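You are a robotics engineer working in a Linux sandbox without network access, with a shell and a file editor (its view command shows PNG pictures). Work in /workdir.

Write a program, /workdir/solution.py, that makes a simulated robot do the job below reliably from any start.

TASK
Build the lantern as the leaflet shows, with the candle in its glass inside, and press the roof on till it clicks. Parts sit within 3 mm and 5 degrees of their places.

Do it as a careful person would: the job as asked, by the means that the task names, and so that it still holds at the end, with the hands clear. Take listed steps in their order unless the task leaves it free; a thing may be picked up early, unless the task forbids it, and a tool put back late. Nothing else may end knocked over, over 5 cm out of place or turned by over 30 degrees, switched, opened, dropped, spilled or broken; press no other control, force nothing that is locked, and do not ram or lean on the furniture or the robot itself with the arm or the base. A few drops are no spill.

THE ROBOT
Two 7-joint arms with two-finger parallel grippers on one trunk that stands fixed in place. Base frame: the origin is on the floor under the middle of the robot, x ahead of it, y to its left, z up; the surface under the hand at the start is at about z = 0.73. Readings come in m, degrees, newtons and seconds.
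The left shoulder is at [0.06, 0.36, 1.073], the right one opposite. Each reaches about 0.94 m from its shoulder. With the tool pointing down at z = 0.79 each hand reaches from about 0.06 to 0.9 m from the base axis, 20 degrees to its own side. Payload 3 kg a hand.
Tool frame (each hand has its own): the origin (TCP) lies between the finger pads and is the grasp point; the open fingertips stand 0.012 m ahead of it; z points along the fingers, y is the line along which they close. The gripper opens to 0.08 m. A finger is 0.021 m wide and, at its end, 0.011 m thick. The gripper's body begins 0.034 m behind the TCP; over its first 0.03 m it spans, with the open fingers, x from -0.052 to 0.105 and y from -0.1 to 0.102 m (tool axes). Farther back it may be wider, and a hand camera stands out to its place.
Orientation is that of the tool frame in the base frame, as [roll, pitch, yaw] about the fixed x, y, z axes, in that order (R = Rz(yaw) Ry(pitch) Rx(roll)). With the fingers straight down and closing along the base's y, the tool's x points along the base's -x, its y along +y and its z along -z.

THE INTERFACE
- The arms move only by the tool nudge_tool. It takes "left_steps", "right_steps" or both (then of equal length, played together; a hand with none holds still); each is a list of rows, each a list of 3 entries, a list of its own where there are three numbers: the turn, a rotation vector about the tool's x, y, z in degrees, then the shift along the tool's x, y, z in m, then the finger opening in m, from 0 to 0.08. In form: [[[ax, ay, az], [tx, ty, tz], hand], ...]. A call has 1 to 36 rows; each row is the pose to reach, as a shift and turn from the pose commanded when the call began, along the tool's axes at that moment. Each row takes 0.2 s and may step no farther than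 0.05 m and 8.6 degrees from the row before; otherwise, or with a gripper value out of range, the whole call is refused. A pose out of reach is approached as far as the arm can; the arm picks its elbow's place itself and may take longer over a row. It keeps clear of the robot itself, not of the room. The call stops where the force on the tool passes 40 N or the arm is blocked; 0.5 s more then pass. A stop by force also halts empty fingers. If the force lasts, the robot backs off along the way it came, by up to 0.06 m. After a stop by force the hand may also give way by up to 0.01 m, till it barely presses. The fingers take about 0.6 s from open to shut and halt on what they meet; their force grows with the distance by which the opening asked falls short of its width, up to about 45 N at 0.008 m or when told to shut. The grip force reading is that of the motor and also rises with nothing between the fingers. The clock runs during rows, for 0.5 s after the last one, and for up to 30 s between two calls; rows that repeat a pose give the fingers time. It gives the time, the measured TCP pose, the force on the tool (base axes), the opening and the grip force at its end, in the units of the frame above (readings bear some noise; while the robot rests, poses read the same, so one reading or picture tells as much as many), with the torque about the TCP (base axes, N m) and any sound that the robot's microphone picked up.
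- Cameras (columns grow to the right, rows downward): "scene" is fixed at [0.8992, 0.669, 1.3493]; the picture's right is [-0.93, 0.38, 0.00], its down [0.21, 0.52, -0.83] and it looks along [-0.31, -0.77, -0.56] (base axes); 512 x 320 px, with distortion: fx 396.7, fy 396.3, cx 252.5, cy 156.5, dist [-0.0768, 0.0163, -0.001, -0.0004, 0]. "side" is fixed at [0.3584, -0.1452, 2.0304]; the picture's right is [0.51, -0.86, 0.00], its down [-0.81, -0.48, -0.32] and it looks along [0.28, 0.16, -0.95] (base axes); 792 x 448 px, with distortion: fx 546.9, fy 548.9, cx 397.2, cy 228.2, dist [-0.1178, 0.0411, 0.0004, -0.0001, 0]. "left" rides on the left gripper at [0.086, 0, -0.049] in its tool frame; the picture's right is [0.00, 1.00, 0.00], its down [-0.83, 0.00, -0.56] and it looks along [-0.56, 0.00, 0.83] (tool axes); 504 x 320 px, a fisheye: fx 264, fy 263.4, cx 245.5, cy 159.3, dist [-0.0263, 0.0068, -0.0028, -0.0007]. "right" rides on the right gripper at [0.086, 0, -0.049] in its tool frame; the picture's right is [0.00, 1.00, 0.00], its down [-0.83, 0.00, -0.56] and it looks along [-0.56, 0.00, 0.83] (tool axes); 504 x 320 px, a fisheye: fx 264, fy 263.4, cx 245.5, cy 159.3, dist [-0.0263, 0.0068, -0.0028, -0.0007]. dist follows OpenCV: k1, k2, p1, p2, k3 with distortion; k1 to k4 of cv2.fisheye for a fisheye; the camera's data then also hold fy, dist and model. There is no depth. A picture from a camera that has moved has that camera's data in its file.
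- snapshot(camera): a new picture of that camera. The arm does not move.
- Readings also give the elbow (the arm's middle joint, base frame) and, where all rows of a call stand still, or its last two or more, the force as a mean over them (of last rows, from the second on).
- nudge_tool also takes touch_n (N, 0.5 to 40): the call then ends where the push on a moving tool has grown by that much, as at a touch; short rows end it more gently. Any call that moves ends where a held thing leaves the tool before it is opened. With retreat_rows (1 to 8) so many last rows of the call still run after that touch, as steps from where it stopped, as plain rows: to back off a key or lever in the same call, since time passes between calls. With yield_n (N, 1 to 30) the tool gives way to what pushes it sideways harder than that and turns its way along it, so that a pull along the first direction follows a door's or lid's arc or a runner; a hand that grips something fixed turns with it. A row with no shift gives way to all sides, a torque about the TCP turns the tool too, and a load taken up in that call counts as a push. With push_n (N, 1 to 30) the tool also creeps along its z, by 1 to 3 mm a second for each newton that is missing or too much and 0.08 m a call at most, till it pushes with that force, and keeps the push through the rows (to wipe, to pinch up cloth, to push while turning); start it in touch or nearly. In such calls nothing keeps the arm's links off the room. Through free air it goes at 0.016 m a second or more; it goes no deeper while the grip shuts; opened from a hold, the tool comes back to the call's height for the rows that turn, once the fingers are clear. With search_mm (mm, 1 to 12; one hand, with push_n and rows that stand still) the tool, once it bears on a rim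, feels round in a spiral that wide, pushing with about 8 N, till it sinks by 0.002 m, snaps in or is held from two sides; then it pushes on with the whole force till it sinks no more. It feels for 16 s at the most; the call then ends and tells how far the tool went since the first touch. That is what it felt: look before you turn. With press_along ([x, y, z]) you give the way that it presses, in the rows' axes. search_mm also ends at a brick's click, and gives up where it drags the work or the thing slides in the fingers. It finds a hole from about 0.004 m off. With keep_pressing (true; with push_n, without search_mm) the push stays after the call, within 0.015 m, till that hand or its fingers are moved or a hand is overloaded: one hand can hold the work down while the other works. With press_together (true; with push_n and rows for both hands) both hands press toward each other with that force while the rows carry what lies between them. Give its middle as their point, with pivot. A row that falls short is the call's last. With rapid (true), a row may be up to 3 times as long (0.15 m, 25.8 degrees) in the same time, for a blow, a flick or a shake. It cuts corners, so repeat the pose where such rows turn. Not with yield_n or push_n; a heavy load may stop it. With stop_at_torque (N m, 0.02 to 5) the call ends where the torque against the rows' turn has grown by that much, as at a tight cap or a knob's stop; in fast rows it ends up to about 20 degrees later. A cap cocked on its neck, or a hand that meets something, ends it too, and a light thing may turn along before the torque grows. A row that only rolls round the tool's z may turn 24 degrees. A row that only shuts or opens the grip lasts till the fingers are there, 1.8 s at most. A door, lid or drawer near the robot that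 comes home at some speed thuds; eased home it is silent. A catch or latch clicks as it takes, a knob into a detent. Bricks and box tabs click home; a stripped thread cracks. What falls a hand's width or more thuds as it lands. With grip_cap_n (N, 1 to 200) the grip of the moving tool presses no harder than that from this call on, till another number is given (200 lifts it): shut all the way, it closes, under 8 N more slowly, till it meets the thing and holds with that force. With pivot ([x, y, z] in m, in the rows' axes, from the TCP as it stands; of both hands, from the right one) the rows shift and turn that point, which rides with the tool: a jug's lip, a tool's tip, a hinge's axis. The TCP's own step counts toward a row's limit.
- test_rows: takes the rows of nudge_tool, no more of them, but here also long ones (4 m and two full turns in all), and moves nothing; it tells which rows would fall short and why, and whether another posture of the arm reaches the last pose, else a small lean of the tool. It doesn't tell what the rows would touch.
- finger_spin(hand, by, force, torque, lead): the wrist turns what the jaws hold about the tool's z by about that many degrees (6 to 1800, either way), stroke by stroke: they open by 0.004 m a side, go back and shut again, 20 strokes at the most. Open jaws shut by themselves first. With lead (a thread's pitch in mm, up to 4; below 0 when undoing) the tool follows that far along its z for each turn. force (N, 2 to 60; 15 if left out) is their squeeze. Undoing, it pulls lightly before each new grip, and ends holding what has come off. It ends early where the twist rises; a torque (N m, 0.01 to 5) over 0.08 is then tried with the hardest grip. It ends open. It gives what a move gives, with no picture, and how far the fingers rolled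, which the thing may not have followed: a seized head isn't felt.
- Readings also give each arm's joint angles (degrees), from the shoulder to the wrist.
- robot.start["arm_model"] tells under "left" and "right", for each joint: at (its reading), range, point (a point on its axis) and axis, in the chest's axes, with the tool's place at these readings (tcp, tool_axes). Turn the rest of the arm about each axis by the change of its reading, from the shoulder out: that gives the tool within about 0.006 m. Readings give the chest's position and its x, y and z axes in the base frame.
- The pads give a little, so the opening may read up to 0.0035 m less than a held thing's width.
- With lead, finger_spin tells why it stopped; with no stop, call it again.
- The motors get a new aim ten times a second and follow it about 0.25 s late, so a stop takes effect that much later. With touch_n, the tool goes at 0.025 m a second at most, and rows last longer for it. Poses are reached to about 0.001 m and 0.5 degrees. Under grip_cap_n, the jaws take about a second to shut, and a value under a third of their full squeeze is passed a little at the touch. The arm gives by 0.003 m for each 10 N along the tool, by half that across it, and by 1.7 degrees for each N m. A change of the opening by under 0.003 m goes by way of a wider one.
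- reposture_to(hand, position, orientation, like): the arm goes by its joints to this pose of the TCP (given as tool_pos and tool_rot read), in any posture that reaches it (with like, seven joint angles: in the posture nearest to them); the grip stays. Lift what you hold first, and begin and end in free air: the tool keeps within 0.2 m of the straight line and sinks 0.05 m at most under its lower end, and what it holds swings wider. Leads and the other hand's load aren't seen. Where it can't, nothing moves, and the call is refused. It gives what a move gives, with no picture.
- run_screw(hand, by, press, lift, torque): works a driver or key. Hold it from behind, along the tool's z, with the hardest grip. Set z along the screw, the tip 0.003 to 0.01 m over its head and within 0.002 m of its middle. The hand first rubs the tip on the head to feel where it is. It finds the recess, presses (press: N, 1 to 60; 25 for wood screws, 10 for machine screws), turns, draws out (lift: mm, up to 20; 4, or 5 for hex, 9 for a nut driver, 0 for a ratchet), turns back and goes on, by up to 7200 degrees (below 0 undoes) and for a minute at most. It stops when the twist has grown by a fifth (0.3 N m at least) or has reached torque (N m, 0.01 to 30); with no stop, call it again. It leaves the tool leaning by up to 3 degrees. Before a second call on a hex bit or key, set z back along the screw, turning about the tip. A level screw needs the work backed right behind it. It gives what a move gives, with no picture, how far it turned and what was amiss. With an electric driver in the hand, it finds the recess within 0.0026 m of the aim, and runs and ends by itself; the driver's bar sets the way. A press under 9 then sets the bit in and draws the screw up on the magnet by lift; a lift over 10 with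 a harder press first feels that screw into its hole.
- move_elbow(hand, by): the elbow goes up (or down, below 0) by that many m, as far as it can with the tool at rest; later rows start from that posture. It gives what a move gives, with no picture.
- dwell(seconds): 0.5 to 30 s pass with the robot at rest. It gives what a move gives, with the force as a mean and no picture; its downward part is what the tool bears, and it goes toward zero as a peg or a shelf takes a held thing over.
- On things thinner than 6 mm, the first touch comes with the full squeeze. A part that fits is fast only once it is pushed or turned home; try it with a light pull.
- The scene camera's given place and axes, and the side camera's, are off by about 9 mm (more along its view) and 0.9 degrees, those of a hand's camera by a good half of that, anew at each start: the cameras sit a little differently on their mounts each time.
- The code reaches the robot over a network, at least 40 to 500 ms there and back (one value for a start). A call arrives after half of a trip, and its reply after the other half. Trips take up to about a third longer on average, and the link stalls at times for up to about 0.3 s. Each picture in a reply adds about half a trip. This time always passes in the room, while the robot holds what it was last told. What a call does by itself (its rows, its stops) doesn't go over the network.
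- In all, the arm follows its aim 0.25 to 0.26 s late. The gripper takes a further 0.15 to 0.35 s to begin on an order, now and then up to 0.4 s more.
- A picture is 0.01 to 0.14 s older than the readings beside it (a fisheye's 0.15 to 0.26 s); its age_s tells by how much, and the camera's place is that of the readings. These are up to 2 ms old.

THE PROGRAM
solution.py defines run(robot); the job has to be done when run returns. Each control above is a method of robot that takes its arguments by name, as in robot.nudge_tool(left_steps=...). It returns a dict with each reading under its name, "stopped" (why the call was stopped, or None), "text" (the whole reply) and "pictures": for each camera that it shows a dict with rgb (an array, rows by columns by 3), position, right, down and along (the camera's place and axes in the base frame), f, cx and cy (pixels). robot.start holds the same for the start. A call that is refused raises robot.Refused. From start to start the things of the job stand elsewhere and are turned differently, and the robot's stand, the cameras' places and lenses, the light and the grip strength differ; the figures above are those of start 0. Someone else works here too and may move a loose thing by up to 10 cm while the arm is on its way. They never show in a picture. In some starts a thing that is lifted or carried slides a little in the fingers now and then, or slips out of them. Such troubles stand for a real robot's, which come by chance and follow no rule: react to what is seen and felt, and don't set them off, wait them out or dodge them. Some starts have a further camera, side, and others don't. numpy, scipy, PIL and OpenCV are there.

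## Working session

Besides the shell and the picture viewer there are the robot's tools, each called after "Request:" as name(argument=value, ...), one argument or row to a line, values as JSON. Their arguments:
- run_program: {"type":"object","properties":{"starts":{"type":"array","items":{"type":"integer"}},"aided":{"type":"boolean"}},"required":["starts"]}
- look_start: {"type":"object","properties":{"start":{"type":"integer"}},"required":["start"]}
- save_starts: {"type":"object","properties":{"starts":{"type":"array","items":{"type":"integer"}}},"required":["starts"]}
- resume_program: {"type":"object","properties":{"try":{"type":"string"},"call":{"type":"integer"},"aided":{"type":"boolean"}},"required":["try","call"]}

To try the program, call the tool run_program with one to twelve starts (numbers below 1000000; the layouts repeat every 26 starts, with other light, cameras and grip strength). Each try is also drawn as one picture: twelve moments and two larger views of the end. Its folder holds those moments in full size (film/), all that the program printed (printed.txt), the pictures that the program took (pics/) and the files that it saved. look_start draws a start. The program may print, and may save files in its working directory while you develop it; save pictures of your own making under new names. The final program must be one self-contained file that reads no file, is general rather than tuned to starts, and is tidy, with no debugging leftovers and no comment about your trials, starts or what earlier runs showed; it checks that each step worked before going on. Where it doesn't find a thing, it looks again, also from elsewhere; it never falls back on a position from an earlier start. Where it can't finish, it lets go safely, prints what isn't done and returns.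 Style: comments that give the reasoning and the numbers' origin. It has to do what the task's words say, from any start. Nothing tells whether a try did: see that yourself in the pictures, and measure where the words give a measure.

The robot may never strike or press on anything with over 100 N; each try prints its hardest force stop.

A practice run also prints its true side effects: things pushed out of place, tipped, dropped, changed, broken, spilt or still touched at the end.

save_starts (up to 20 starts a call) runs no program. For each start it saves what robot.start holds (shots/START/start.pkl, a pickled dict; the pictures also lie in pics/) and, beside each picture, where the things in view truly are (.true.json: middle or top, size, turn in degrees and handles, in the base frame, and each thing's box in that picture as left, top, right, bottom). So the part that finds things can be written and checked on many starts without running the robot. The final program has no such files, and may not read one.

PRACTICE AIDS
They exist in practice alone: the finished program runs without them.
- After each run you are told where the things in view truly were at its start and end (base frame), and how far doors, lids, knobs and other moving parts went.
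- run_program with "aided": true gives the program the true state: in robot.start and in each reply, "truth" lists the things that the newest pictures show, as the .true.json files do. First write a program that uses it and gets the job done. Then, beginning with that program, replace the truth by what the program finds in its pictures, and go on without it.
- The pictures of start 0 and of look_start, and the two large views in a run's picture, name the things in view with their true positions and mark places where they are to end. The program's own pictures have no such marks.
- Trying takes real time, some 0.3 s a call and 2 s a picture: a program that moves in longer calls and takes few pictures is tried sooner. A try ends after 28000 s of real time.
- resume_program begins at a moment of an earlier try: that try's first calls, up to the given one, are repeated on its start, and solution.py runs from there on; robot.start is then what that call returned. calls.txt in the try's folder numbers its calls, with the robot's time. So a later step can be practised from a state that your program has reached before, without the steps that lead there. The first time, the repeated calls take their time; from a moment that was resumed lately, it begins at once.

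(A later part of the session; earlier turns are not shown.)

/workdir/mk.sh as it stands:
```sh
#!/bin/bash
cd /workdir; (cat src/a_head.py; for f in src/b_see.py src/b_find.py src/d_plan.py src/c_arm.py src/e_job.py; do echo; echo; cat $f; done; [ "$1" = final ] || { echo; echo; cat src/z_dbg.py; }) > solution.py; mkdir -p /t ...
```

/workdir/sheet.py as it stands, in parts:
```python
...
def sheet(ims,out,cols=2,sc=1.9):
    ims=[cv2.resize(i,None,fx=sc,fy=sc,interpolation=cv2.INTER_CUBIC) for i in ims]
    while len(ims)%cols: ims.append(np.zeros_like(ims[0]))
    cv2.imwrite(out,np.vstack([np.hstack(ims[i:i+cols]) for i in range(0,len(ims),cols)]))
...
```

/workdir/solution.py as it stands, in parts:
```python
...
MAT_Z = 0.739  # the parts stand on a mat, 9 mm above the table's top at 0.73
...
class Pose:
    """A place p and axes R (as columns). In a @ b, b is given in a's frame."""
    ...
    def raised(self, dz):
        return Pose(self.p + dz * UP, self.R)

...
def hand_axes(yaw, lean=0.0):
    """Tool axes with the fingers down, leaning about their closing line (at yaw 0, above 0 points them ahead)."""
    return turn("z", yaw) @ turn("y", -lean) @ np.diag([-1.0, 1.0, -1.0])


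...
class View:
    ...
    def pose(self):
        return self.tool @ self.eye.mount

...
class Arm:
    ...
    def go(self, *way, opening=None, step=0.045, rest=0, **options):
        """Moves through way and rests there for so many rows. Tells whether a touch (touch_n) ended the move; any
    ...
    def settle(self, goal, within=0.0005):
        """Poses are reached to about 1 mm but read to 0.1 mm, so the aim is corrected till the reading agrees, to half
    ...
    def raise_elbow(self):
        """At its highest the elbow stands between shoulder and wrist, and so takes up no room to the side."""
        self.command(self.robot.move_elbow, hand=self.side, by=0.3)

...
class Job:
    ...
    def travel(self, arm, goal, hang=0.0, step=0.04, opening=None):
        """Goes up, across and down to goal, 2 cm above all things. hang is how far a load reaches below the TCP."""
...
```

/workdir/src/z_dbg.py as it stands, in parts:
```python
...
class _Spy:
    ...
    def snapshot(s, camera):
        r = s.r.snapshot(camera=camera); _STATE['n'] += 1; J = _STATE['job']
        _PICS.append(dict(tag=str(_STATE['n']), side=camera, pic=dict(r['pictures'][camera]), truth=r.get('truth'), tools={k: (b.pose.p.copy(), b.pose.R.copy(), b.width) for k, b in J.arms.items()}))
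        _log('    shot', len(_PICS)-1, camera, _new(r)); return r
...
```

Request:
run_program(
  starts=[100,101,102,103,104,105,106,107,108,109,110,111],
)

```text
start 100: the program ran to its end; ended at 623 s after 451 calls; force stops 0; side effects: none; picture: runs/035_start100/film.png
truly, at the start (base frame, m): amber votive glass middle [0.589, -0.03, 0.759], turned 93.0 degrees; striped votive candle middle [0.783, 0.045, 0.77], turned -27.0 degrees; lantern pane middle [0.715, 0.367, 0.783], turned 0.0 degrees; lantern pane middle [0.715, 0.267, 0.783], turned 0.0 degrees; lantern pane middle [0.715, 0.317, 0.783], turned 0.0 degrees; lantern pane middle [0.715, 0.217, 0.783], turned 0.0 degrees; lantern roof middle [0.722, -0.19, 0.77], turned 0.0 degrees; lantern frame middle [0.68, 0.08, 0.79], turned -90.0 degrees
truly, at the end (base frame, m): amber votive glass middle [0.68, 0.08, 0.771], turned 72.0 degrees; striped votive candle middle [0.681, 0.081, 0.787], turned -8.0 degrees; lantern pane middle [0.642, 0.081, 0.795], turned -90.0 degrees; lantern pane middle [0.68, 0.041, 0.795], turned 0.0 degrees; lantern pane middle [0.719, 0.08, 0.795], turned -90.0 degrees; lantern pane middle [0.681, 0.119, 0.795], turned 0.0 degrees; lantern roof middle [0.68, 0.08, 0.865], turned 0.0 degrees; lantern frame middle [0.68, 0.08, 0.79], turned -90.0 degrees; lantern board middle [0.735, 0.08, 0.743], turned -90.0 degrees
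Looking again: the part has slipped from the right hand
The lantern is built and its roof has clicked on.

start 101: the program ran to its end; ended at 682 s after 466 calls; force stops 0; side effects: none; picture: runs/035_start101/film.png
truly, at the start (base frame, m): amber votive glass middle [0.847, -0.048, 0.759], turned 34.0 degrees; striped votive candle middle [0.633, -0.289, 0.77], turned 178.0 degrees; lantern pane middle [0.715, 0.267, 0.783], turned 0.0 degrees; lantern pane middle [0.715, 0.167, 0.783], turned 0.0 degrees; lantern pane middle [0.715, 0.217, 0.783], turned 0.0 degrees; lantern pane middle [0.715, 0.117, 0.783], turned 0.0 degrees; lantern roof middle [0.775, -0.168, 0.77], turned 102.0 degrees; lantern frame middle [0.68, -0.02, 0.79], turned -90.0 degrees; lantern board middle [0.735, -0.02, 0.743], turned -90.0 degrees
truly, at the end (base frame, m): amber votive glass middle [0.68, -0.02, 0.771], turned 68.0 degrees; striped votive candle middle [0.681, -0.021, 0.787], turned 179.0 degrees; lantern pane middle [0.719, -0.02, 0.795], turned -90.0 degrees; lantern pane middle [0.68, -0.06, 0.795], turned 1.0 degrees; lantern pane middle [0.642, -0.021, 0.795], turned -90.0 degrees; lantern pane middle [0.68, 0.019, 0.795], turned 0.0 degrees; lantern roof middle [0.68, -0.02, 0.865], turned 91.0 degrees; lantern frame middle [0.68, -0.02, 0.79], turned -90.0 degrees
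The lantern is built and its roof has clicked on.

start 102: the program ran to its end; ended at 575 s after 413 calls; force stops 0; side effects: none; picture: runs/035_start102/film.png
truly, at the start (base frame, m): amber votive glass middle [0.846, -0.009, 0.759], turned -123.0 degrees; striped votive candle middle [0.805, -0.162, 0.77], turned -69.0 degrees; lantern pane middle [0.715, 0.217, 0.783], turned 0.0 degrees; lantern pane middle [0.715, 0.117, 0.783], turned 0.0 degrees; lantern pane middle [0.715, 0.167, 0.783], turned 0.0 degrees; lantern pane middle [0.715, 0.067, 0.783], turned 0.0 degrees; lantern roof middle [0.833, -0.271, 0.77], turned 34.0 degrees; lantern frame middle [0.68, -0.07, 0.79], turned -90.0 degrees; lantern board middle [0.735, -0.07, 0.743], turned -90.0 degrees
truly, at the end (base frame, m): amber votive glass middle [0.68, -0.069, 0.771], turned -143.0 degrees; striped votive candle middle [0.68, -0.07, 0.787], turned -69.0 degrees; lantern pane middle [0.641, -0.07, 0.795], turned -90.0 degrees; lantern pane middle [0.68, -0.031, 0.795], turned 0.0 degrees; lantern pane middle [0.719, -0.07, 0.795], turned -90.0 degrees; lantern pane middle [0.679, -0.108, 0.795], turned 0.0 degrees; lantern roof middle [0.68, -0.07, 0.865], turned 0.0 degrees; lantern frame middle [0.68, -0.07, 0.79], turned -90.0 degrees
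The lantern is built and its roof has clicked on.

start 103: the program ran to its end; ended at 560 s after 405 calls; force stops 0; side effects: none; picture: runs/035_start103/film.png
truly, at the start (base frame, m): amber votive glass middle [0.592, -0.256, 0.759], turned 135.0 degrees; striped votive candle middle [0.773, -0.25, 0.77], turned -179.0 degrees; lantern pane middle [0.715, 0.317, 0.783], turned 0.0 degrees; lantern pane middle [0.715, 0.217, 0.783], turned 0.0 degrees; lantern pane middle [0.715, 0.267, 0.783], turned 0.0 degrees; lantern pane middle [0.715, 0.167, 0.783], turned 0.0 degrees; lantern roof middle [0.823, -0.073, 0.77], turned 150.0 degrees; lantern frame middle [0.68, 0.03, 0.79], turned -90.0 degrees; lantern board middle [0.735, 0.03, 0.743], turned -90.0 degrees
truly, at the end (base frame, m): amber votive glass middle [0.68, 0.03, 0.771], turned 134.0 degrees; lantern pane middle [0.719, 0.03, 0.795], turned -90.0 degrees; lantern pane middle [0.68, -0.009, 0.795], turned 0.0 degrees; lantern pane middle [0.641, 0.03, 0.795], turned -90.0 degrees; lantern pane middle [0.68, 0.069, 0.795], turned 0.0 degrees; lantern roof middle [0.68, 0.03, 0.865], turned -180.0 degrees; lantern frame middle [0.68, 0.03, 0.79], turned -90.0 degrees; lantern board middle [0.735, 0.03, 0.743], turned -90.0 degrees
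The lantern is built and its roof has clicked on.

start 104: the program ran to its end; ended at 706 s after 477 calls; force stops 0; side effects: none; picture: runs/035_start104/film.png
truly, at the start (base frame, m): amber votive glass middle [0.796, 0.071, 0.759], turned -148.0 degrees; striped votive candle middle [0.611, -0.236, 0.77], turned 78.0 degrees; lantern pane middle [0.715, 0.267, 0.783], turned 0.0 degrees; lantern pane middle [0.715, 0.167, 0.783], turned 0.0 degrees; lantern pane middle [0.715, 0.217, 0.783], turned 0.0 degrees; lantern pane middle [0.715, 0.117, 0.783], turned 0.0 degrees; lantern roof middle [0.827, -0.123, 0.77], turned -173.0 degrees; lantern frame middle [0.68, -0.02, 0.79], turned -90.0 degrees; lantern board middle [0.735, -0.02, 0.743], turned -90.0 degrees
truly, at the end (base frame, m): amber votive glass middle [0.68, -0.021, 0.771], turned 33.0 degrees; striped votive candle middle [0.679, -0.021, 0.787], turned 77.0 degrees; lantern pane middle [0.72, -0.021, 0.795], turned -90.0 degrees; lantern pane middle [0.681, -0.06, 0.795], turned 0.0 degrees; lantern pane middle [0.642, -0.021, 0.795], turned -90.0 degrees; lantern pane middle [0.681, 0.019, 0.795], turned 0.0 degrees; lantern roof middle [0.68, -0.02, 0.865], turned 180.0 degrees; lantern frame middle [0.68, -0.02, 0.79], turned -90.0 degrees
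Looking again: the glass is no longer where it was
The lantern is built and its roof has clicked on.

start 105: the program ran to its end; ended at 793 s after 465 calls; force stops 0; side effects: none; picture: runs/035_start105/film.png
truly, at the start (base frame, m): amber votive glass middle [0.7, -0.199, 0.759], turned 40.0 degrees; striped votive candle middle [0.832, 0.007, 0.77], turned -44.0 degrees; lantern pane middle [0.765, 0.317, 0.783], turned 0.0 degrees; lantern pane middle [0.765, 0.217, 0.783], turned 0.0 degrees; lantern pane middle [0.765, 0.267, 0.783], turned 0.0 degrees; lantern pane middle [0.765, 0.167, 0.783], turned 0.0 degrees; lantern roof middle [0.819, -0.21, 0.77], turned 136.0 degrees; lantern frame middle [0.73, 0.03, 0.79], turned -90.0 degrees
truly, at the end (base frame, m): amber votive glass middle [0.732, 0.031, 0.771], turned 41.0 degrees; striped votive candle middle [0.731, 0.03, 0.787], turned -44.0 degrees; lantern pane middle [0.77, 0.03, 0.795], turned -90.0 degrees; lantern pane middle [0.731, -0.008, 0.795], turned 0.0 degrees; lantern pane middle [0.692, 0.031, 0.795], turned -90.0 degrees; lantern pane middle [0.732, 0.07, 0.795], turned 0.0 degrees; lantern roof middle [0.731, 0.031, 0.865], turned 180.0 degrees; lantern frame middle [0.731, 0.031, 0.79], turned -90.0 degrees
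The lantern is built and its roof has clicked on.

start 106: the program ran to its end; ended at 1141 s after 595 calls; force stops 0; side effects: none; picture: runs/035_start106/film.png
truly, at the start (base frame, m): amber votive glass middle [0.809, -0.023, 0.759], turned 24.0 degrees; striped votive candle middle [0.642, -0.151, 0.77], turned -64.0 degrees; lantern pane middle [0.715, 0.267, 0.783], turned 0.0 degrees; lantern pane middle [0.715, 0.167, 0.783], turned 0.0 degrees; lantern pane middle [0.715, 0.217, 0.783], turned 0.0 degrees; lantern pane middle [0.715, 0.117, 0.783], turned 0.0 degrees; lantern roof middle [0.789, -0.224, 0.77], turned -144.0 degrees; lantern frame middle [0.68, -0.02, 0.79], turned -90.0 degrees; lantern board middle [0.735, -0.02, 0.743], turned -90.0 degrees
truly, at the end (base frame, m): amber votive glass middle [0.681, -0.023, 0.771], turned -38.0 degrees; striped votive candle middle [0.682, -0.023, 0.787], turned -114.0 degrees; lantern pane middle [0.716, 0.235, 0.789], turned 0.0 degrees; lantern pane middle [0.716, 0.161, 0.783], turned 0.0 degrees; lantern pane middle [0.716, 0.208, 0.783], turned 0.0 degrees; lantern pane middle [0.716, 0.111, 0.783], turned 0.0 degrees; lantern roof middle [0.789, -0.227, 0.77], turned -144.0 degrees; lantern frame middle [0.681, -0.023, 0.79], turned -90.0 degrees
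Looking again: the part has slipped from the left hand
Looking again: the red pane is not firmly in the fingers
Looking again: the left arm fell short
Looking again: the red pane is not firmly in the fingers
Looking again: the red pane is not firmly in the fingers
Looking again: the red pane is not firmly in the fingers
Looking again: the red pane is not firmly in the fingers
Looking again: the red pane is not firmly in the fingers
Not in place: red pane, red pane, green pane, green pane, roof

start 107: the program ran to its end; ended at 675 s after 419 calls; force stops 0; side effects: none; picture: runs/035_start107/film.png
truly, at the start (base frame, m): amber votive glass middle [0.592, -0.158, 0.759], turned -54.0 degrees; striped votive candle middle [0.794, -0.093, 0.77], turned 70.0 degrees; lantern pane middle [0.715, 0.267, 0.783], turned 0.0 degrees; lantern pane middle [0.715, 0.167, 0.783], turned 0.0 degrees; lantern pane middle [0.715, 0.217, 0.783], turned 0.0 degrees; lantern pane middle [0.715, 0.117, 0.783], turned 0.0 degrees; lantern roof middle [0.728, -0.258, 0.77], turned -112.0 degrees; lantern frame middle [0.68, -0.02, 0.79], turned -90.0 degrees; lantern board middle [0.735, -0.02, 0.743], turned -90.0 degrees
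truly, at the end (base frame, m): amber votive glass middle [0.681, -0.02, 0.771], turned -68.0 degrees; striped votive candle middle [0.682, -0.019, 0.787], turned 56.0 degrees; lantern pane middle [0.72, -0.021, 0.795], turned -90.0 degrees; lantern pane middle [0.679, -0.06, 0.795], turned 0.0 degrees; lantern pane middle [0.641, -0.02, 0.795], turned -90.0 degrees; lantern pane middle [0.68, 0.018, 0.795], turned 0.0 degrees; lantern roof middle [0.68, -0.02, 0.865], turned -90.0 degrees; lantern frame middle [0.68, -0.02, 0.79], turned -90.0 degrees
The lantern is built and its roof has clicked on.

start 108: the program ran to its end; ended at 559 s after 397 calls; force stops 0; side effects: none; picture: runs/035_start108/film.png
truly, at the start (base frame, m): amber votive glass middle [0.721, -0.271, 0.759], turned -109.0 degrees; striped votive candle middle [0.647, -0.31, 0.77], turned -146.0 degrees; lantern pane middle [0.765, 0.217, 0.783], turned 0.0 degrees; lantern pane middle [0.765, 0.117, 0.783], turned 0.0 degrees; lantern pane middle [0.765, 0.167, 0.783], turned 0.0 degrees; lantern pane middle [0.765, 0.067, 0.783], turned 0.0 degrees; lantern roof middle [0.854, -0.294, 0.77], turned 149.0 degrees; lantern frame middle [0.73, -0.07, 0.79], turned -90.0 degrees; lantern board middle [0.785, -0.07, 0.743], turned -90.0 degrees
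truly, at the end (base frame, m): amber votive glass middle [0.729, -0.069, 0.771], turned -109.0 degrees; striped votive candle middle [0.73, -0.07, 0.787], turned -147.0 degrees; lantern pane middle [0.769, -0.07, 0.795], turned -90.0 degrees; lantern pane middle [0.73, -0.031, 0.795], turned 0.0 degrees; lantern pane middle [0.691, -0.07, 0.795], turned -90.0 degrees; lantern pane middle [0.73, -0.109, 0.795], turned 0.0 degrees; lantern roof middle [0.73, -0.07, 0.865], turned -180.0 degrees; lantern frame middle [0.73, -0.07, 0.79], turned -90.0 degrees
The lantern is built and its roof has clicked on.

start 109: the program ran to its end; ended at 1069 s after 649 calls; force stops 0; side effects: none; picture: runs/035_start109/film.png
truly, at the start (base frame, m): amber votive glass middle [0.637, -0.32, 0.759], turned 177.0 degrees; striped votive candle middle [0.845, -0.25, 0.77], turned -1.0 degrees; lantern pane middle [0.715, 0.267, 0.783], turned 0.0 degrees; lantern pane middle [0.715, 0.167, 0.783], turned 0.0 degrees; lantern pane middle [0.715, 0.217, 0.783], turned 0.0 degrees; lantern pane middle [0.715, 0.117, 0.783], turned 0.0 degrees; lantern roof middle [0.823, 0.003, 0.77], turned 96.0 degrees; lantern frame middle [0.68, -0.02, 0.79], turned -90.0 degrees; lantern board middle [0.735, -0.02, 0.743], turned -90.0 degrees
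truly, at the end (base frame, m): amber votive glass middle [0.679, -0.02, 0.771], turned 173.0 degrees; striped votive candle middle [0.679, -0.02, 0.787], turned -3.0 degrees; lantern pane middle [0.719, -0.02, 0.795], turned -90.0 degrees; lantern pane middle [0.715, 0.162, 0.783], turned 0.0 degrees; lantern pane middle [0.713, 0.211, 0.758], turned 0.0 degrees; lantern pane middle [0.715, 0.117, 0.783], turned 0.0 degrees; lantern roof middle [0.823, 0.003, 0.77], turned 96.0 degrees; lantern frame middle [0.68, -0.02, 0.79], turned -90.0 degrees
Looking again: the candle is not firmly in the fingers
Looking again: the part has slipped from the left hand
Looking again: the red pane is not to be seen
Looking again: the red pane is not to be seen
Looking again: the red pane is not to be seen
Looking again: the red pane is not to be seen
Looking again: the red pane is not to be seen
Looking again: no hand can get at the red pane
Looking again: the red pane is not to be seen
Not in place: red pane, green pane, green pane, roof

start 110: the program ran to its end; ended at 671 s after 456 calls; force stops 0; side effects: none; picture: runs/035_start110/film.png
truly, at the start (base frame, m): amber votive glass middle [0.834, -0.022, 0.759], turned 84.0 degrees; striped votive candle middle [0.627, -0.335, 0.77], turned -144.0 degrees; lantern pane middle [0.715, 0.217, 0.783], turned 0.0 degrees; lantern pane middle [0.715, 0.117, 0.783], turned 0.0 degrees; lantern pane middle [0.715, 0.167, 0.783], turned 0.0 degrees; lantern pane middle [0.715, 0.067, 0.783], turned 0.0 degrees; lantern roof middle [0.751, -0.224, 0.77], turned 104.0 degrees; lantern frame middle [0.68, -0.07, 0.79], turned -90.0 degrees; lantern board middle [0.735, -0.07, 0.743], turned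 -90.0 degrees
truly, at the end (base frame, m): amber votive glass middle [0.68, -0.07, 0.771], turned -96.0 degrees; striped votive candle middle [0.68, -0.07, 0.787], turned -144.0 degrees; lantern pane middle [0.64, -0.07, 0.795], turned -90.0 degrees; lantern pane middle [0.679, -0.108, 0.795], turned 0.0 degrees; lantern pane middle [0.718, -0.07, 0.795], turned -90.0 degrees; lantern pane middle [0.679, -0.031, 0.795], turned 0.0 degrees; lantern roof middle [0.679, -0.07, 0.865], turned 90.0 degrees; lantern frame middle [0.679, -0.07, 0.79], turned -90.0 degrees; lantern board middle [0.735, -0.07, 0.743], turned -90.0 degrees
The lantern is built and its roof has clicked on.

start 111: the program ran to its end; ended at 610 s after 425 calls; force stops 0; side effects: none; picture: runs/035_start111/film.png
truly, at the start (base frame, m): amber votive glass middle [0.651, -0.226, 0.759], turned 146.0 degrees; striped votive candle middle [0.778, -0.196, 0.77], turned 135.0 degrees; lantern pane middle [0.715, 0.317, 0.783], turned 0.0 degrees; lantern pane middle [0.715, 0.217, 0.783], turned 0.0 degrees; lantern pane middle [0.715, 0.267, 0.783], turned 0.0 degrees; lantern pane middle [0.715, 0.167, 0.783], turned 0.0 degrees; lantern roof middle [0.837, 0.002, 0.77], turned -9.0 degrees; lantern frame middle [0.68, 0.03, 0.79], turned -90.0 degrees; lantern board middle [0.735, 0.03, 0.743], turned -90.0 degrees
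truly, at the end (base frame, m): amber votive glass middle [0.68, 0.03, 0.771], turned 144.0 degrees; striped votive candle middle [0.681, 0.03, 0.787], turned 134.0 degrees; lantern pane middle [0.72, 0.031, 0.795], turned -90.0 degrees; lantern pane middle [0.681, -0.008, 0.795], turned 0.0 degrees; lantern pane middle [0.641, 0.03, 0.795], turned -90.0 degrees; lantern pane middle [0.68, 0.07, 0.795], turned 0.0 degrees; lantern roof middle [0.68, 0.03, 0.865], turned -1.0 degrees; lantern frame middle [0.68, 0.03, 0.79], turned -90.0 degrees; lantern board middle [0.735, 0.03, 0.743], turned -90.0 degrees
The lantern is built and its roof has clicked on.
```

```bash
cd /workdir; ls runs/035_start106 runs/035_start106/film; ls runs/035_start106/pics | grep png | tr '\n' ' '; echo; ls runs/035_start109/pics | grep png | tr '\n' ' '; cat sheet.py; cat falls.py | head -30
```

```text
runs/035_start106:
calls.txt
film
film.png
pics
printed.txt
solution.py

runs/035_start106/film:
00_0s.png
01_38s.png
02_64s.png
03_99s.png
04_184s.png
05_260s.png
06_325s.png
07_480s.png
08_690s.png
09_908s.png
10_1008s.png
11_1141s.png
000_left.png 000_right.png 000_scene.png 000_side.png 005_left.png 008_left.png 012_left.png 016_left.png 021_right.png 025_right.png 028_right.png 032_right.png 038_right.png 044_right.png 050_right.png 056_right.png 069_left.png 075_left.png 081_left.png 087_left.png 107_right.png 133_right.png 148_left.png 153_right.png 170_left.png 175_right.png 182_right.png 205_left.png 210_right.png 225_left.png 231_right.png 239_left.png 251_left.png 254_left.png 257_left.png 260_left.png 265_right.png 268_right.png 271_right.png 274_right.png 281_left.png 286_left.png 291_left.png 297_left.png 305_left.png 316_left.png 319_left.png 322_left.png 326_left.png 330_right.png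 333_right.png 336_right.png 339_right.png 346_left.png 351_left.png 356_left.png 361_left.png 370_left.png 386_left.png 389_left.png 392_left.png 395_left.png 399_right.png 402_right.png 406_right.png 409_right.png 416_left.png 421_left.png 426_left.png 431_left.png 440_left.png 451_left.png 454_left.png 457_left.png 460_left.png 465_right.png 468_right.png 471_right.png 474_right.png 481_left.png 486_left.png 491_left.png 496_left.png 504_left.png 515_left.png 518_left.png 521_left.png 524_left.png 528_right.png 531_right.png 535_right.png 538_right.png 544_left.png 549_left.png 555_left.png 560_left.png 568_left.png 583_left.png 586_left.png 589_left.png 592_left.png 596_right.png 599_right.png 602_right.png 605_right.png 612_left.png 617_left.png 622_left.png 627_left.png 635_left.png 
000_left.png 000_right.png 000_scene.png 000_side.png 005_left.png 008_left.png 012_left.png 015_left.png 020_right.png 024_right.png 027_right.png 031_right.png 037_right.png 043_right.png 049_right.png 055_right.png 067_left.png 073_left.png 079_left.png 085_left.png 096_right.png 115_left.png 121_right.png 137_left.png 143_right.png 148_right.png 164_left.png 169_right.png 185_left.png 188_left.png 192_left.png 195_left.png 199_right.png 203_right.png 206_right.png 209_right.png 214_right.png 233_left.png 239_right.png 258_left.png 263_right.png 269_left.png 291_right.png 296_left.png 311_right.png 317_left.png 325_left.png 338_left.png 341_left.png 344_left.png 347_left.png 352_right.png 355_right.png 358_right.png 361_right.png 367_right.png 372_right.png 377_right.png 382_right.png 391_left.png 394_left.png 397_left.png 400_left.png 404_right.png 407_right.png 411_right.png 414_right.png 420_right.png 425_right.png 430_right.png 435_right.png 444_left.png 447_left.png 450_left.png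 453_left.png 457_right.png 460_right.png 463_right.png 466_right.png 473_left.png 478_left.png 483_left.png 488_left.png 495_left.png 498_left.png 502_left.png 505_left.png 509_right.png 512_right.png 515_right.png 518_right.png 524_right.png 529_right.png 534_right.png 539_right.png 547_left.png 550_left.png 554_left.png 557_left.png 561_right.png 564_right.png 567_right.png 570_right.png 576_right.png 581_right.png 586_right.png 591_right.png 599_left.png 602_left.png 605_left.png 608_left.png 615_right.png 618_right.png 621_right.png 624_right.png 631_left.png 636_left.png 641_left.png 646_left.png 653_left.png 656_left.png 659_left.png 662_left.png 666_right.png 670_right.png 673_right.png 676_right.png 681_right.png 686_right.png 691_right.png 697_right.png import sys,pickle,cv2,numpy as np
def sheet(ims,out,cols=2,sc=1.9):
    ims=[cv2.resize(i,None,fx=sc,fy=sc,interpolation=cv2.INTER_CUBIC) for i in ims]
    while len(ims)%cols: ims.append(np.zeros_like(ims[0]))
    cv2.imwrite(out,np.vstack([np.hstack(ims[i:i+cols]) for i in range(0,len(ims),cols)]))
if __name__=='__main__':
    log=pickle.load(open(sys.argv[1],'rb'))
    for n in sorted(set(l[0] for l in log)):
        ims=[l[1]['rgb'][:,:,::-1].copy() for l in log if l[0]==n]
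        if n=='leaf': ims=[i[::-1,::-1].copy() for i in ims]
        for k in range(0,len(ims),4): sheet(ims[k:k+4],f'v/{n}{k//4}.png')
import sys,re,glob
for d in sorted(glob.glob('runs/0*_*')):
    if int(d[5:8])<int(sys.argv[1]): continue
    try: L=open(d+'/trace.txt').read().split('\n')
    except: continue
    name=''
    for i,l in enumerate(L):
        m=re.match(r'== (insert|set_aside) \S+ (\w+)\[.*?t([\d.]+)',l)
        if m: name=m[2]; what=m[1]; tilt=m[3]
        if 'left the tool' in l and re.match(r' +\d+ [lr] ',l) and "'x'" not in l:
            z=re.search(r'\[([^\]]*)\]',l)[1].split(); k='pane' if name in('red','green') else name
            after=re.findall(k+r'\[[-\d,]+\]y-?\d+t\d+',' '.join(L[i:i+30]))
            print(d[5:],what,name,'t'+tilt,'tcp',[round(float(a)) for a in z],'crash' if 'crash' in l else 'thud' if 'thud' in l else '',after[-1:] )
```

View /workdir/runs/035_start106/film.png

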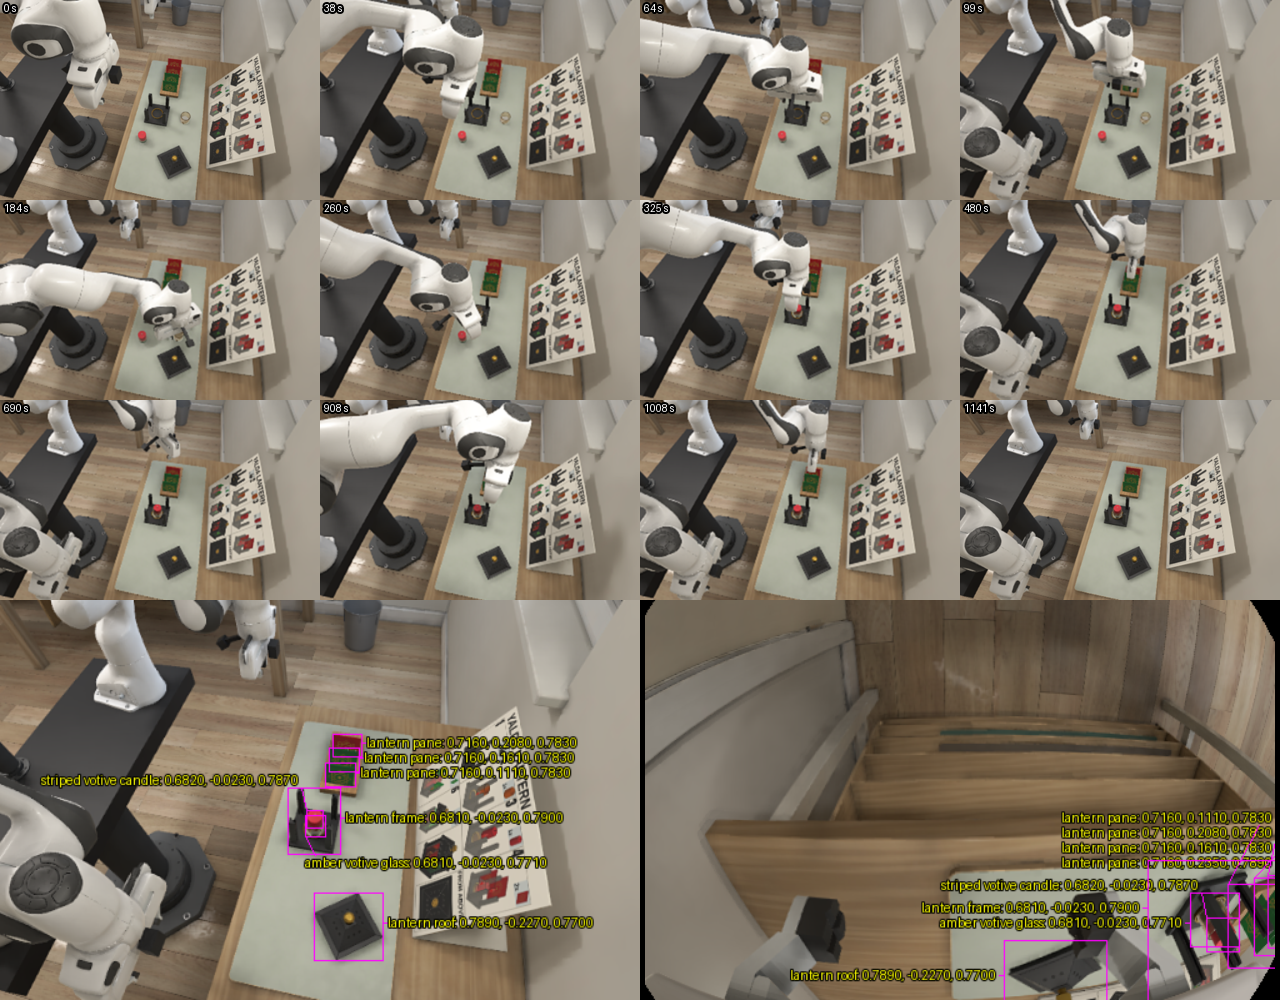

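View /workdir/runs/035_start109/film.png

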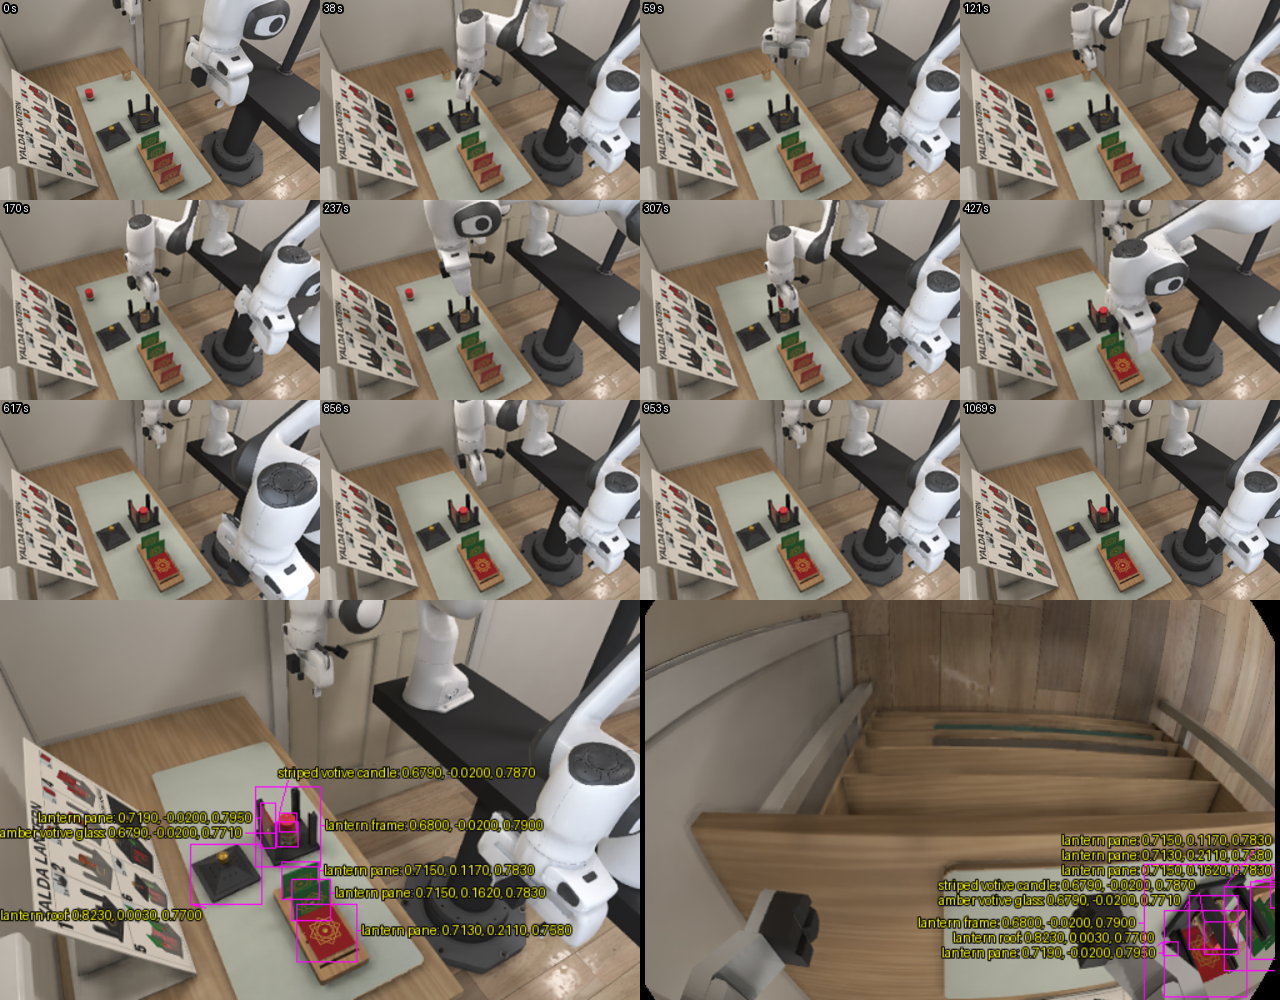

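```bash
cd /workdir && python falls.py 0; ls -d runs/0*_* | wc -l; for d in runs/0[12]*_* runs/03*_*; do n=${d##*start}; echo $n; done | sort -un | wc -l; sed -n 210,232p runs/035_start106/calls.txt; sed -n 300,312p runs/035_start109/calls.txt
```

```text
014_start19 insert roof t0.0 tcp [794, -51, 919]  ['roof[869,-19,770]y-65t0']
014_start19 insert roof t0.0 tcp [868, -16, 888] thud ['roof[867,-34,770]y-29t0']
016_start1 insert glass t0.0 tcp [699, -201, 870]  ['glass[700,-201,759]y47t0']
016_start1 insert glass t0.0 tcp [698, -200, 807]  ['glass[683,-44,1002]y76t10']
016_start33 insert glass t0.0 tcp [663, -97, 916] thud ['glass[650,-172,761]y179t90']
020_start17 insert glass t0.0 tcp [810, -259, 906]  ['glass[811,-258,759]y-133t0']
020_start3 insert glass t0.0 tcp [674, -140, 805]  ['glass[674,-141,759]y-58t0']
022_start2 insert glass t0.0 tcp [766, -87, 917] thud ['glass[681,-129,761]y-7t91']
024_start17 insert candle t0.0 tcp [658, -305, 912]  ['candle[658,-296,770]y144t0']
024_start19 insert candle t0.0 tcp [645, -131, 920]  ['candle[639,-147,770]y-141t0']
024_start33 insert roof t0.0 tcp [836, 1, 912]  ['roof[836,2,770]y-15t0']
025_start10 insert glass t0.0 tcp [768, -97, 799]  ['glass[769,-98,759]y-178t0']
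025_start10 insert glass t0.0 tcp [770, -100, 912]  ['glass[802,-61,761]y141t90']
026_start5 insert candle t0.0 tcp [797, -219, 921] thud ['candle[835,-308,756]y14t90']
027_start1 insert glass t0.0 tcp [703, -179, 911]  ['glass[712,-252,761]y12t90']
027_start3 insert glass t0.0 tcp [592, -157, 800]  ['glass[592,-158,759]y-59t0']
027_start3 insert candle t0.0 tcp [782, -83, 921]  ['candle[793,-80,770]y63t0']
028_start12 set_aside candle t92.6 tcp [776, -143, 786]  ['candle[786,-132,756]y18t90']
029_start1 set_aside glass t90.7 tcp [689, -194, 895] crash ['glass[9455,8460,-59983]y-160t33']
031_start47 insert green t1.5 tcp [765, 218, 936]  ['pane[766,218,783]y0t4']
032_start53 insert roof t0.0 tcp [798, -158, 930] thud ['roof[818,-210,770]y136t0']
032_start53 insert roof t0.0 tcp [818, -208, 922]  ['roof[818,-208,770]y135t0']
032_start76 insert glass t0.0 tcp [835, 219, 902]  ['glass[838,223,759]y146t0']
033_start66 insert roof t0.0 tcp [677, -71, 927]  ['roof[730,-178,764]y-176t130']
167
68
210 351.2 s nudge_tool
211 352.7 s nudge_tool
212 354.8 s nudge_tool
213 357.2 s nudge_tool
214 358.9 s nudge_tool
215 362.2 s nudge_tool
216 363.7 s nudge_tool
217 364.0 s snapshot
218 366.4 s nudge_tool
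219 367.8 s nudge_tool
220 368.2 s snapshot
221 370.9 s nudge_tool
222 372.4 s nudge_tool
223 372.7 s snapshot
224 374.9 s nudge_tool
225 376.4 s nudge_tool
226 376.8 s snapshot
227 379.7 s nudge_tool
228 383.0 s nudge_tool
229 384.5 s nudge_tool
230 384.8 s snapshot
231 387.2 s nudge_tool
232 388.6 s nudge_tool
300 434.6 s snapshot
301 437.4 s nudge_tool
302 439.4 s nudge_tool
303 439.5 s snapshot
304 442.2 s nudge_tool
305 443.4 s nudge_tool
306 443.5 s snapshot
307 445.4 s nudge_tool
308 446.6 s nudge_tool
309 446.7 s snapshot
310 449.4 s nudge_tool
311 451.6 s nudge_tool
312 452.8 s nudge_tool
```

```bash
cd /workdir && python - <<'EOF'
import cv2
from sheet import sheet
a=[cv2.imread(f'runs/035_start106/pics/{n}.png') for n in ('254_left','281_left','291_left','305_left')]
sheet(a,'v/a.png',sc=1.6)
a=[cv2.imread(f'runs/035_start109/pics/{n}.png') for n in ('338_left','341_left','473_left','483_left')]
sheet(a,'v/b.png',sc=1.6)
EOF
```

```text
(no output)
```

View /workdir/v/a.png

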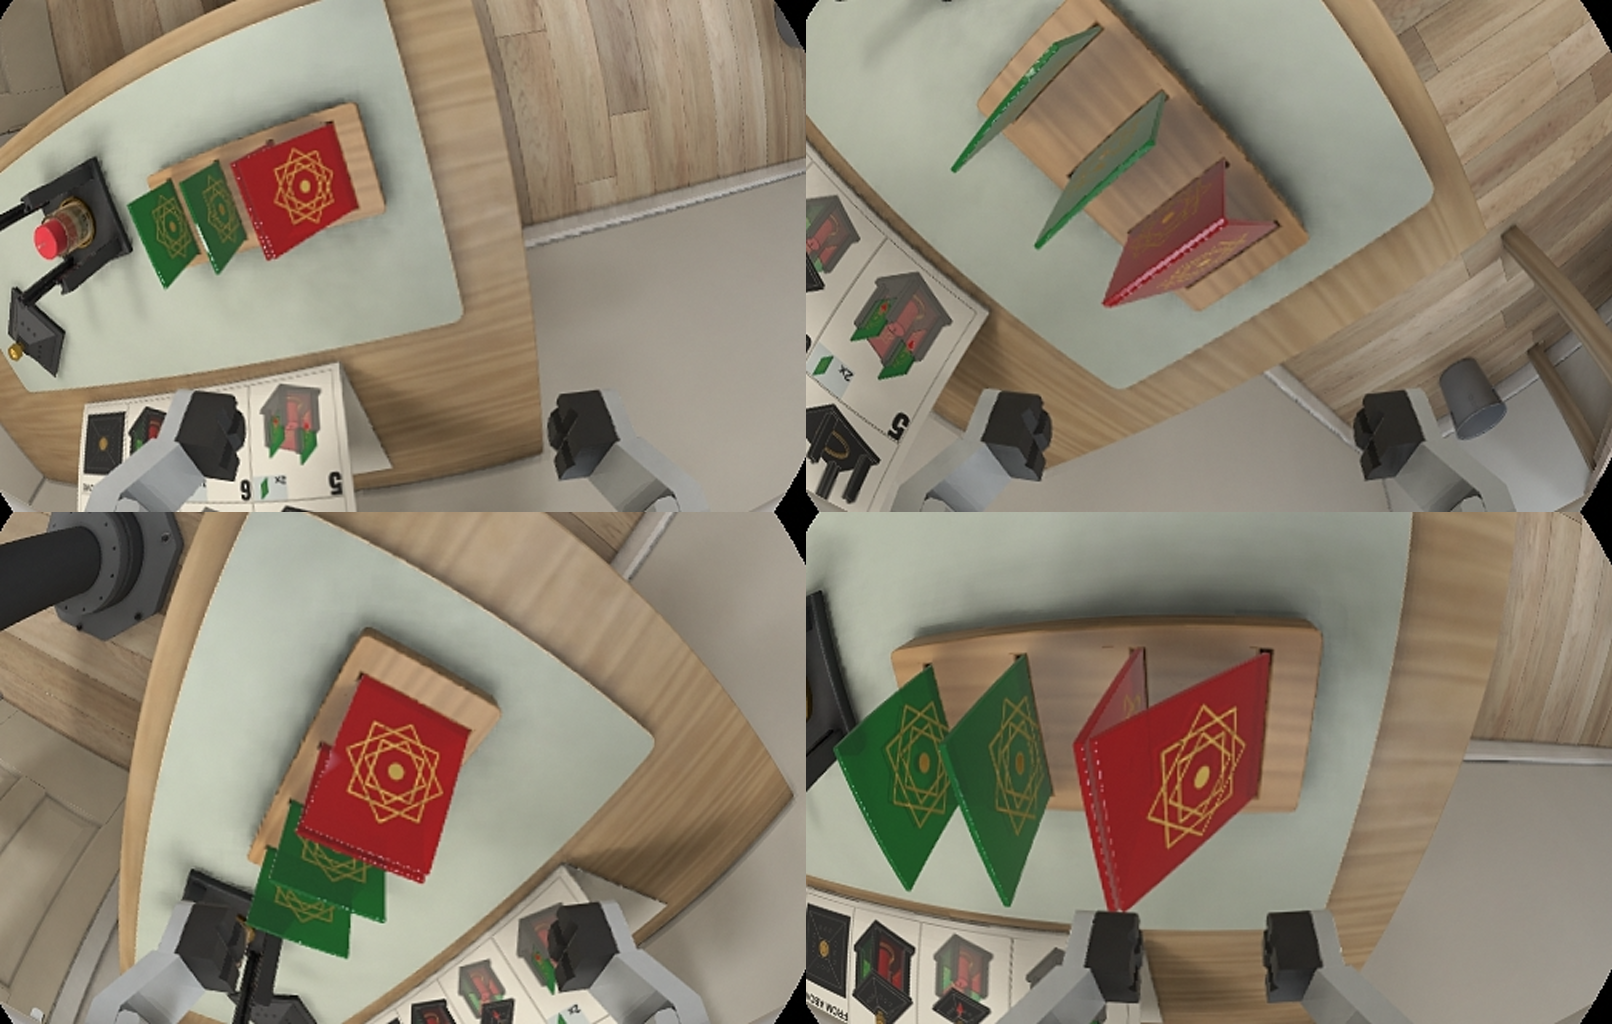

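View /workdir/v/b.png

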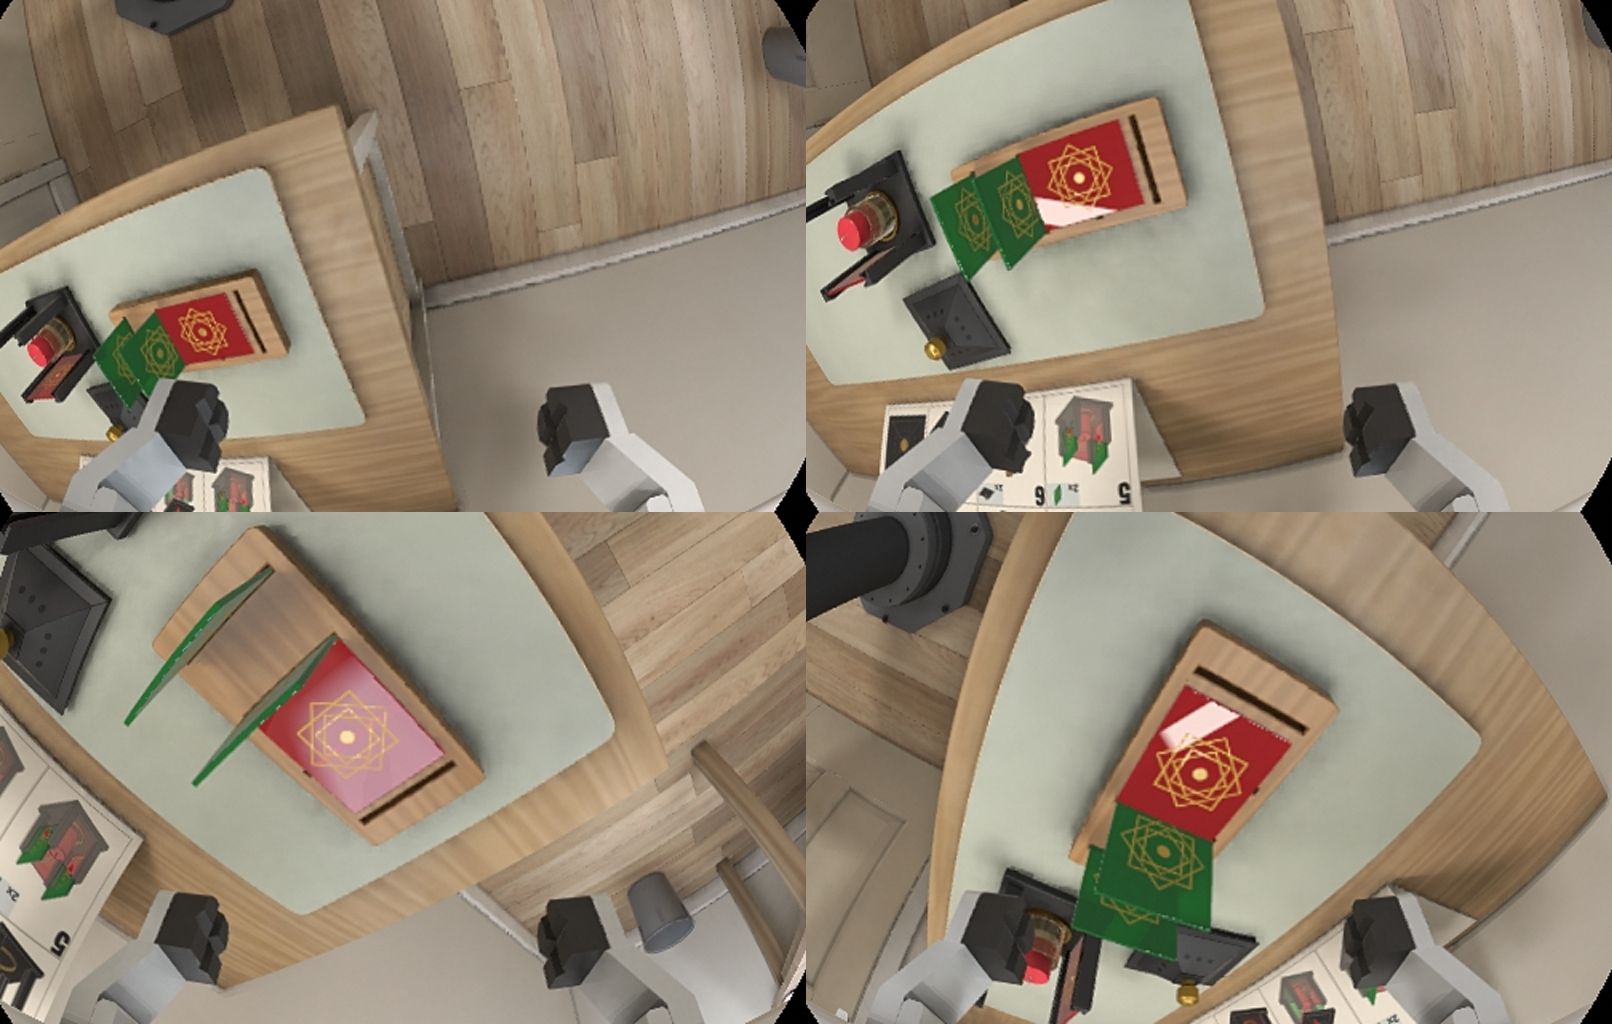

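```bash
cd /workdir && sed -n 284,300p runs/035_start109/calls.txt; cp solution.py old/final_035.py; ./mk.sh; cat >> solution.py <<'EOF'
def run(robot):
    robot = _Spy(robot); job = Job(robot); job.frame = Pose([0.68, -0.02, MAT_Z]); arm = job.arms['left']
    def pane(r): return [(t['centre'], t.get('yaw'), t.get('tilt')) for t in r['truth'] if 'pane' in t['name'] and t['centre'][1] > 0.18]
    def shot(): r = robot.snapshot(camera='left'); print('   ', pane(r), arm.width); return r
    print([t for t in robot.start['truth'] if 'pane' in t['name']])
    for lean in (-45, -30, 0):
        R = hand_axes(90, lean); a = math.radians(-lean)
        corner = np.array([0.713, 0.245, 0.756]); p = corner - R @ [-0.0105 * (lean != 0), 0, 0.012]
        pick = Pose(p, R)
        job.travel(arm, pick.raised(0.05), opening=0.08); arm.raise_elbow(); shot()
        arm.go(pick.raised(0.012), step=0.01); arm.settle(pick.raised(0.012))
        hit = arm.go(arm.aim.raised(-0.018), step=0.002, touch_n=3)
        print(lean, 'touch', hit, (arm.pose.p - p) * 1e3); shot()
        z = arm.pose.p[2]
        arm.go(opening=0.0, grip_cap_n=200, rest=3); print('w', arm.width); shot()
        try:
            arm.go(arm.aim.raised(0.02), step=0.004); shot()
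            if arm.width > 0.05:
                arm.go(arm.aim.raised(z - arm.pose.p[2]), step=0.003, touch_n=3)
        except Setback as e: print(e)
        arm.go(opening=0.08, rest=3); arm.go(arm.aim.raised(0.05)); shot()
    pickle.dump(_PICS, open('log.pkl', 'wb'))
EOF
```

```text
284 411.6 s move_elbow
285 412.4 s nudge_tool
286 413.4 s move_elbow
287 414.6 s nudge_tool
288 414.7 s snapshot
289 417.6 s nudge_tool
290 418.6 s nudge_tool
291 419.6 s nudge_tool
292 421.5 s nudge_tool
293 423.5 s nudge_tool
294 424.8 s nudge_tool
295 426.8 s nudge_tool
296 429.0 s nudge_tool
297 430.4 s nudge_tool
298 433.3 s nudge_tool
299 434.5 s nudge_tool
300 434.6 s snapshot
1427 solution.py
```

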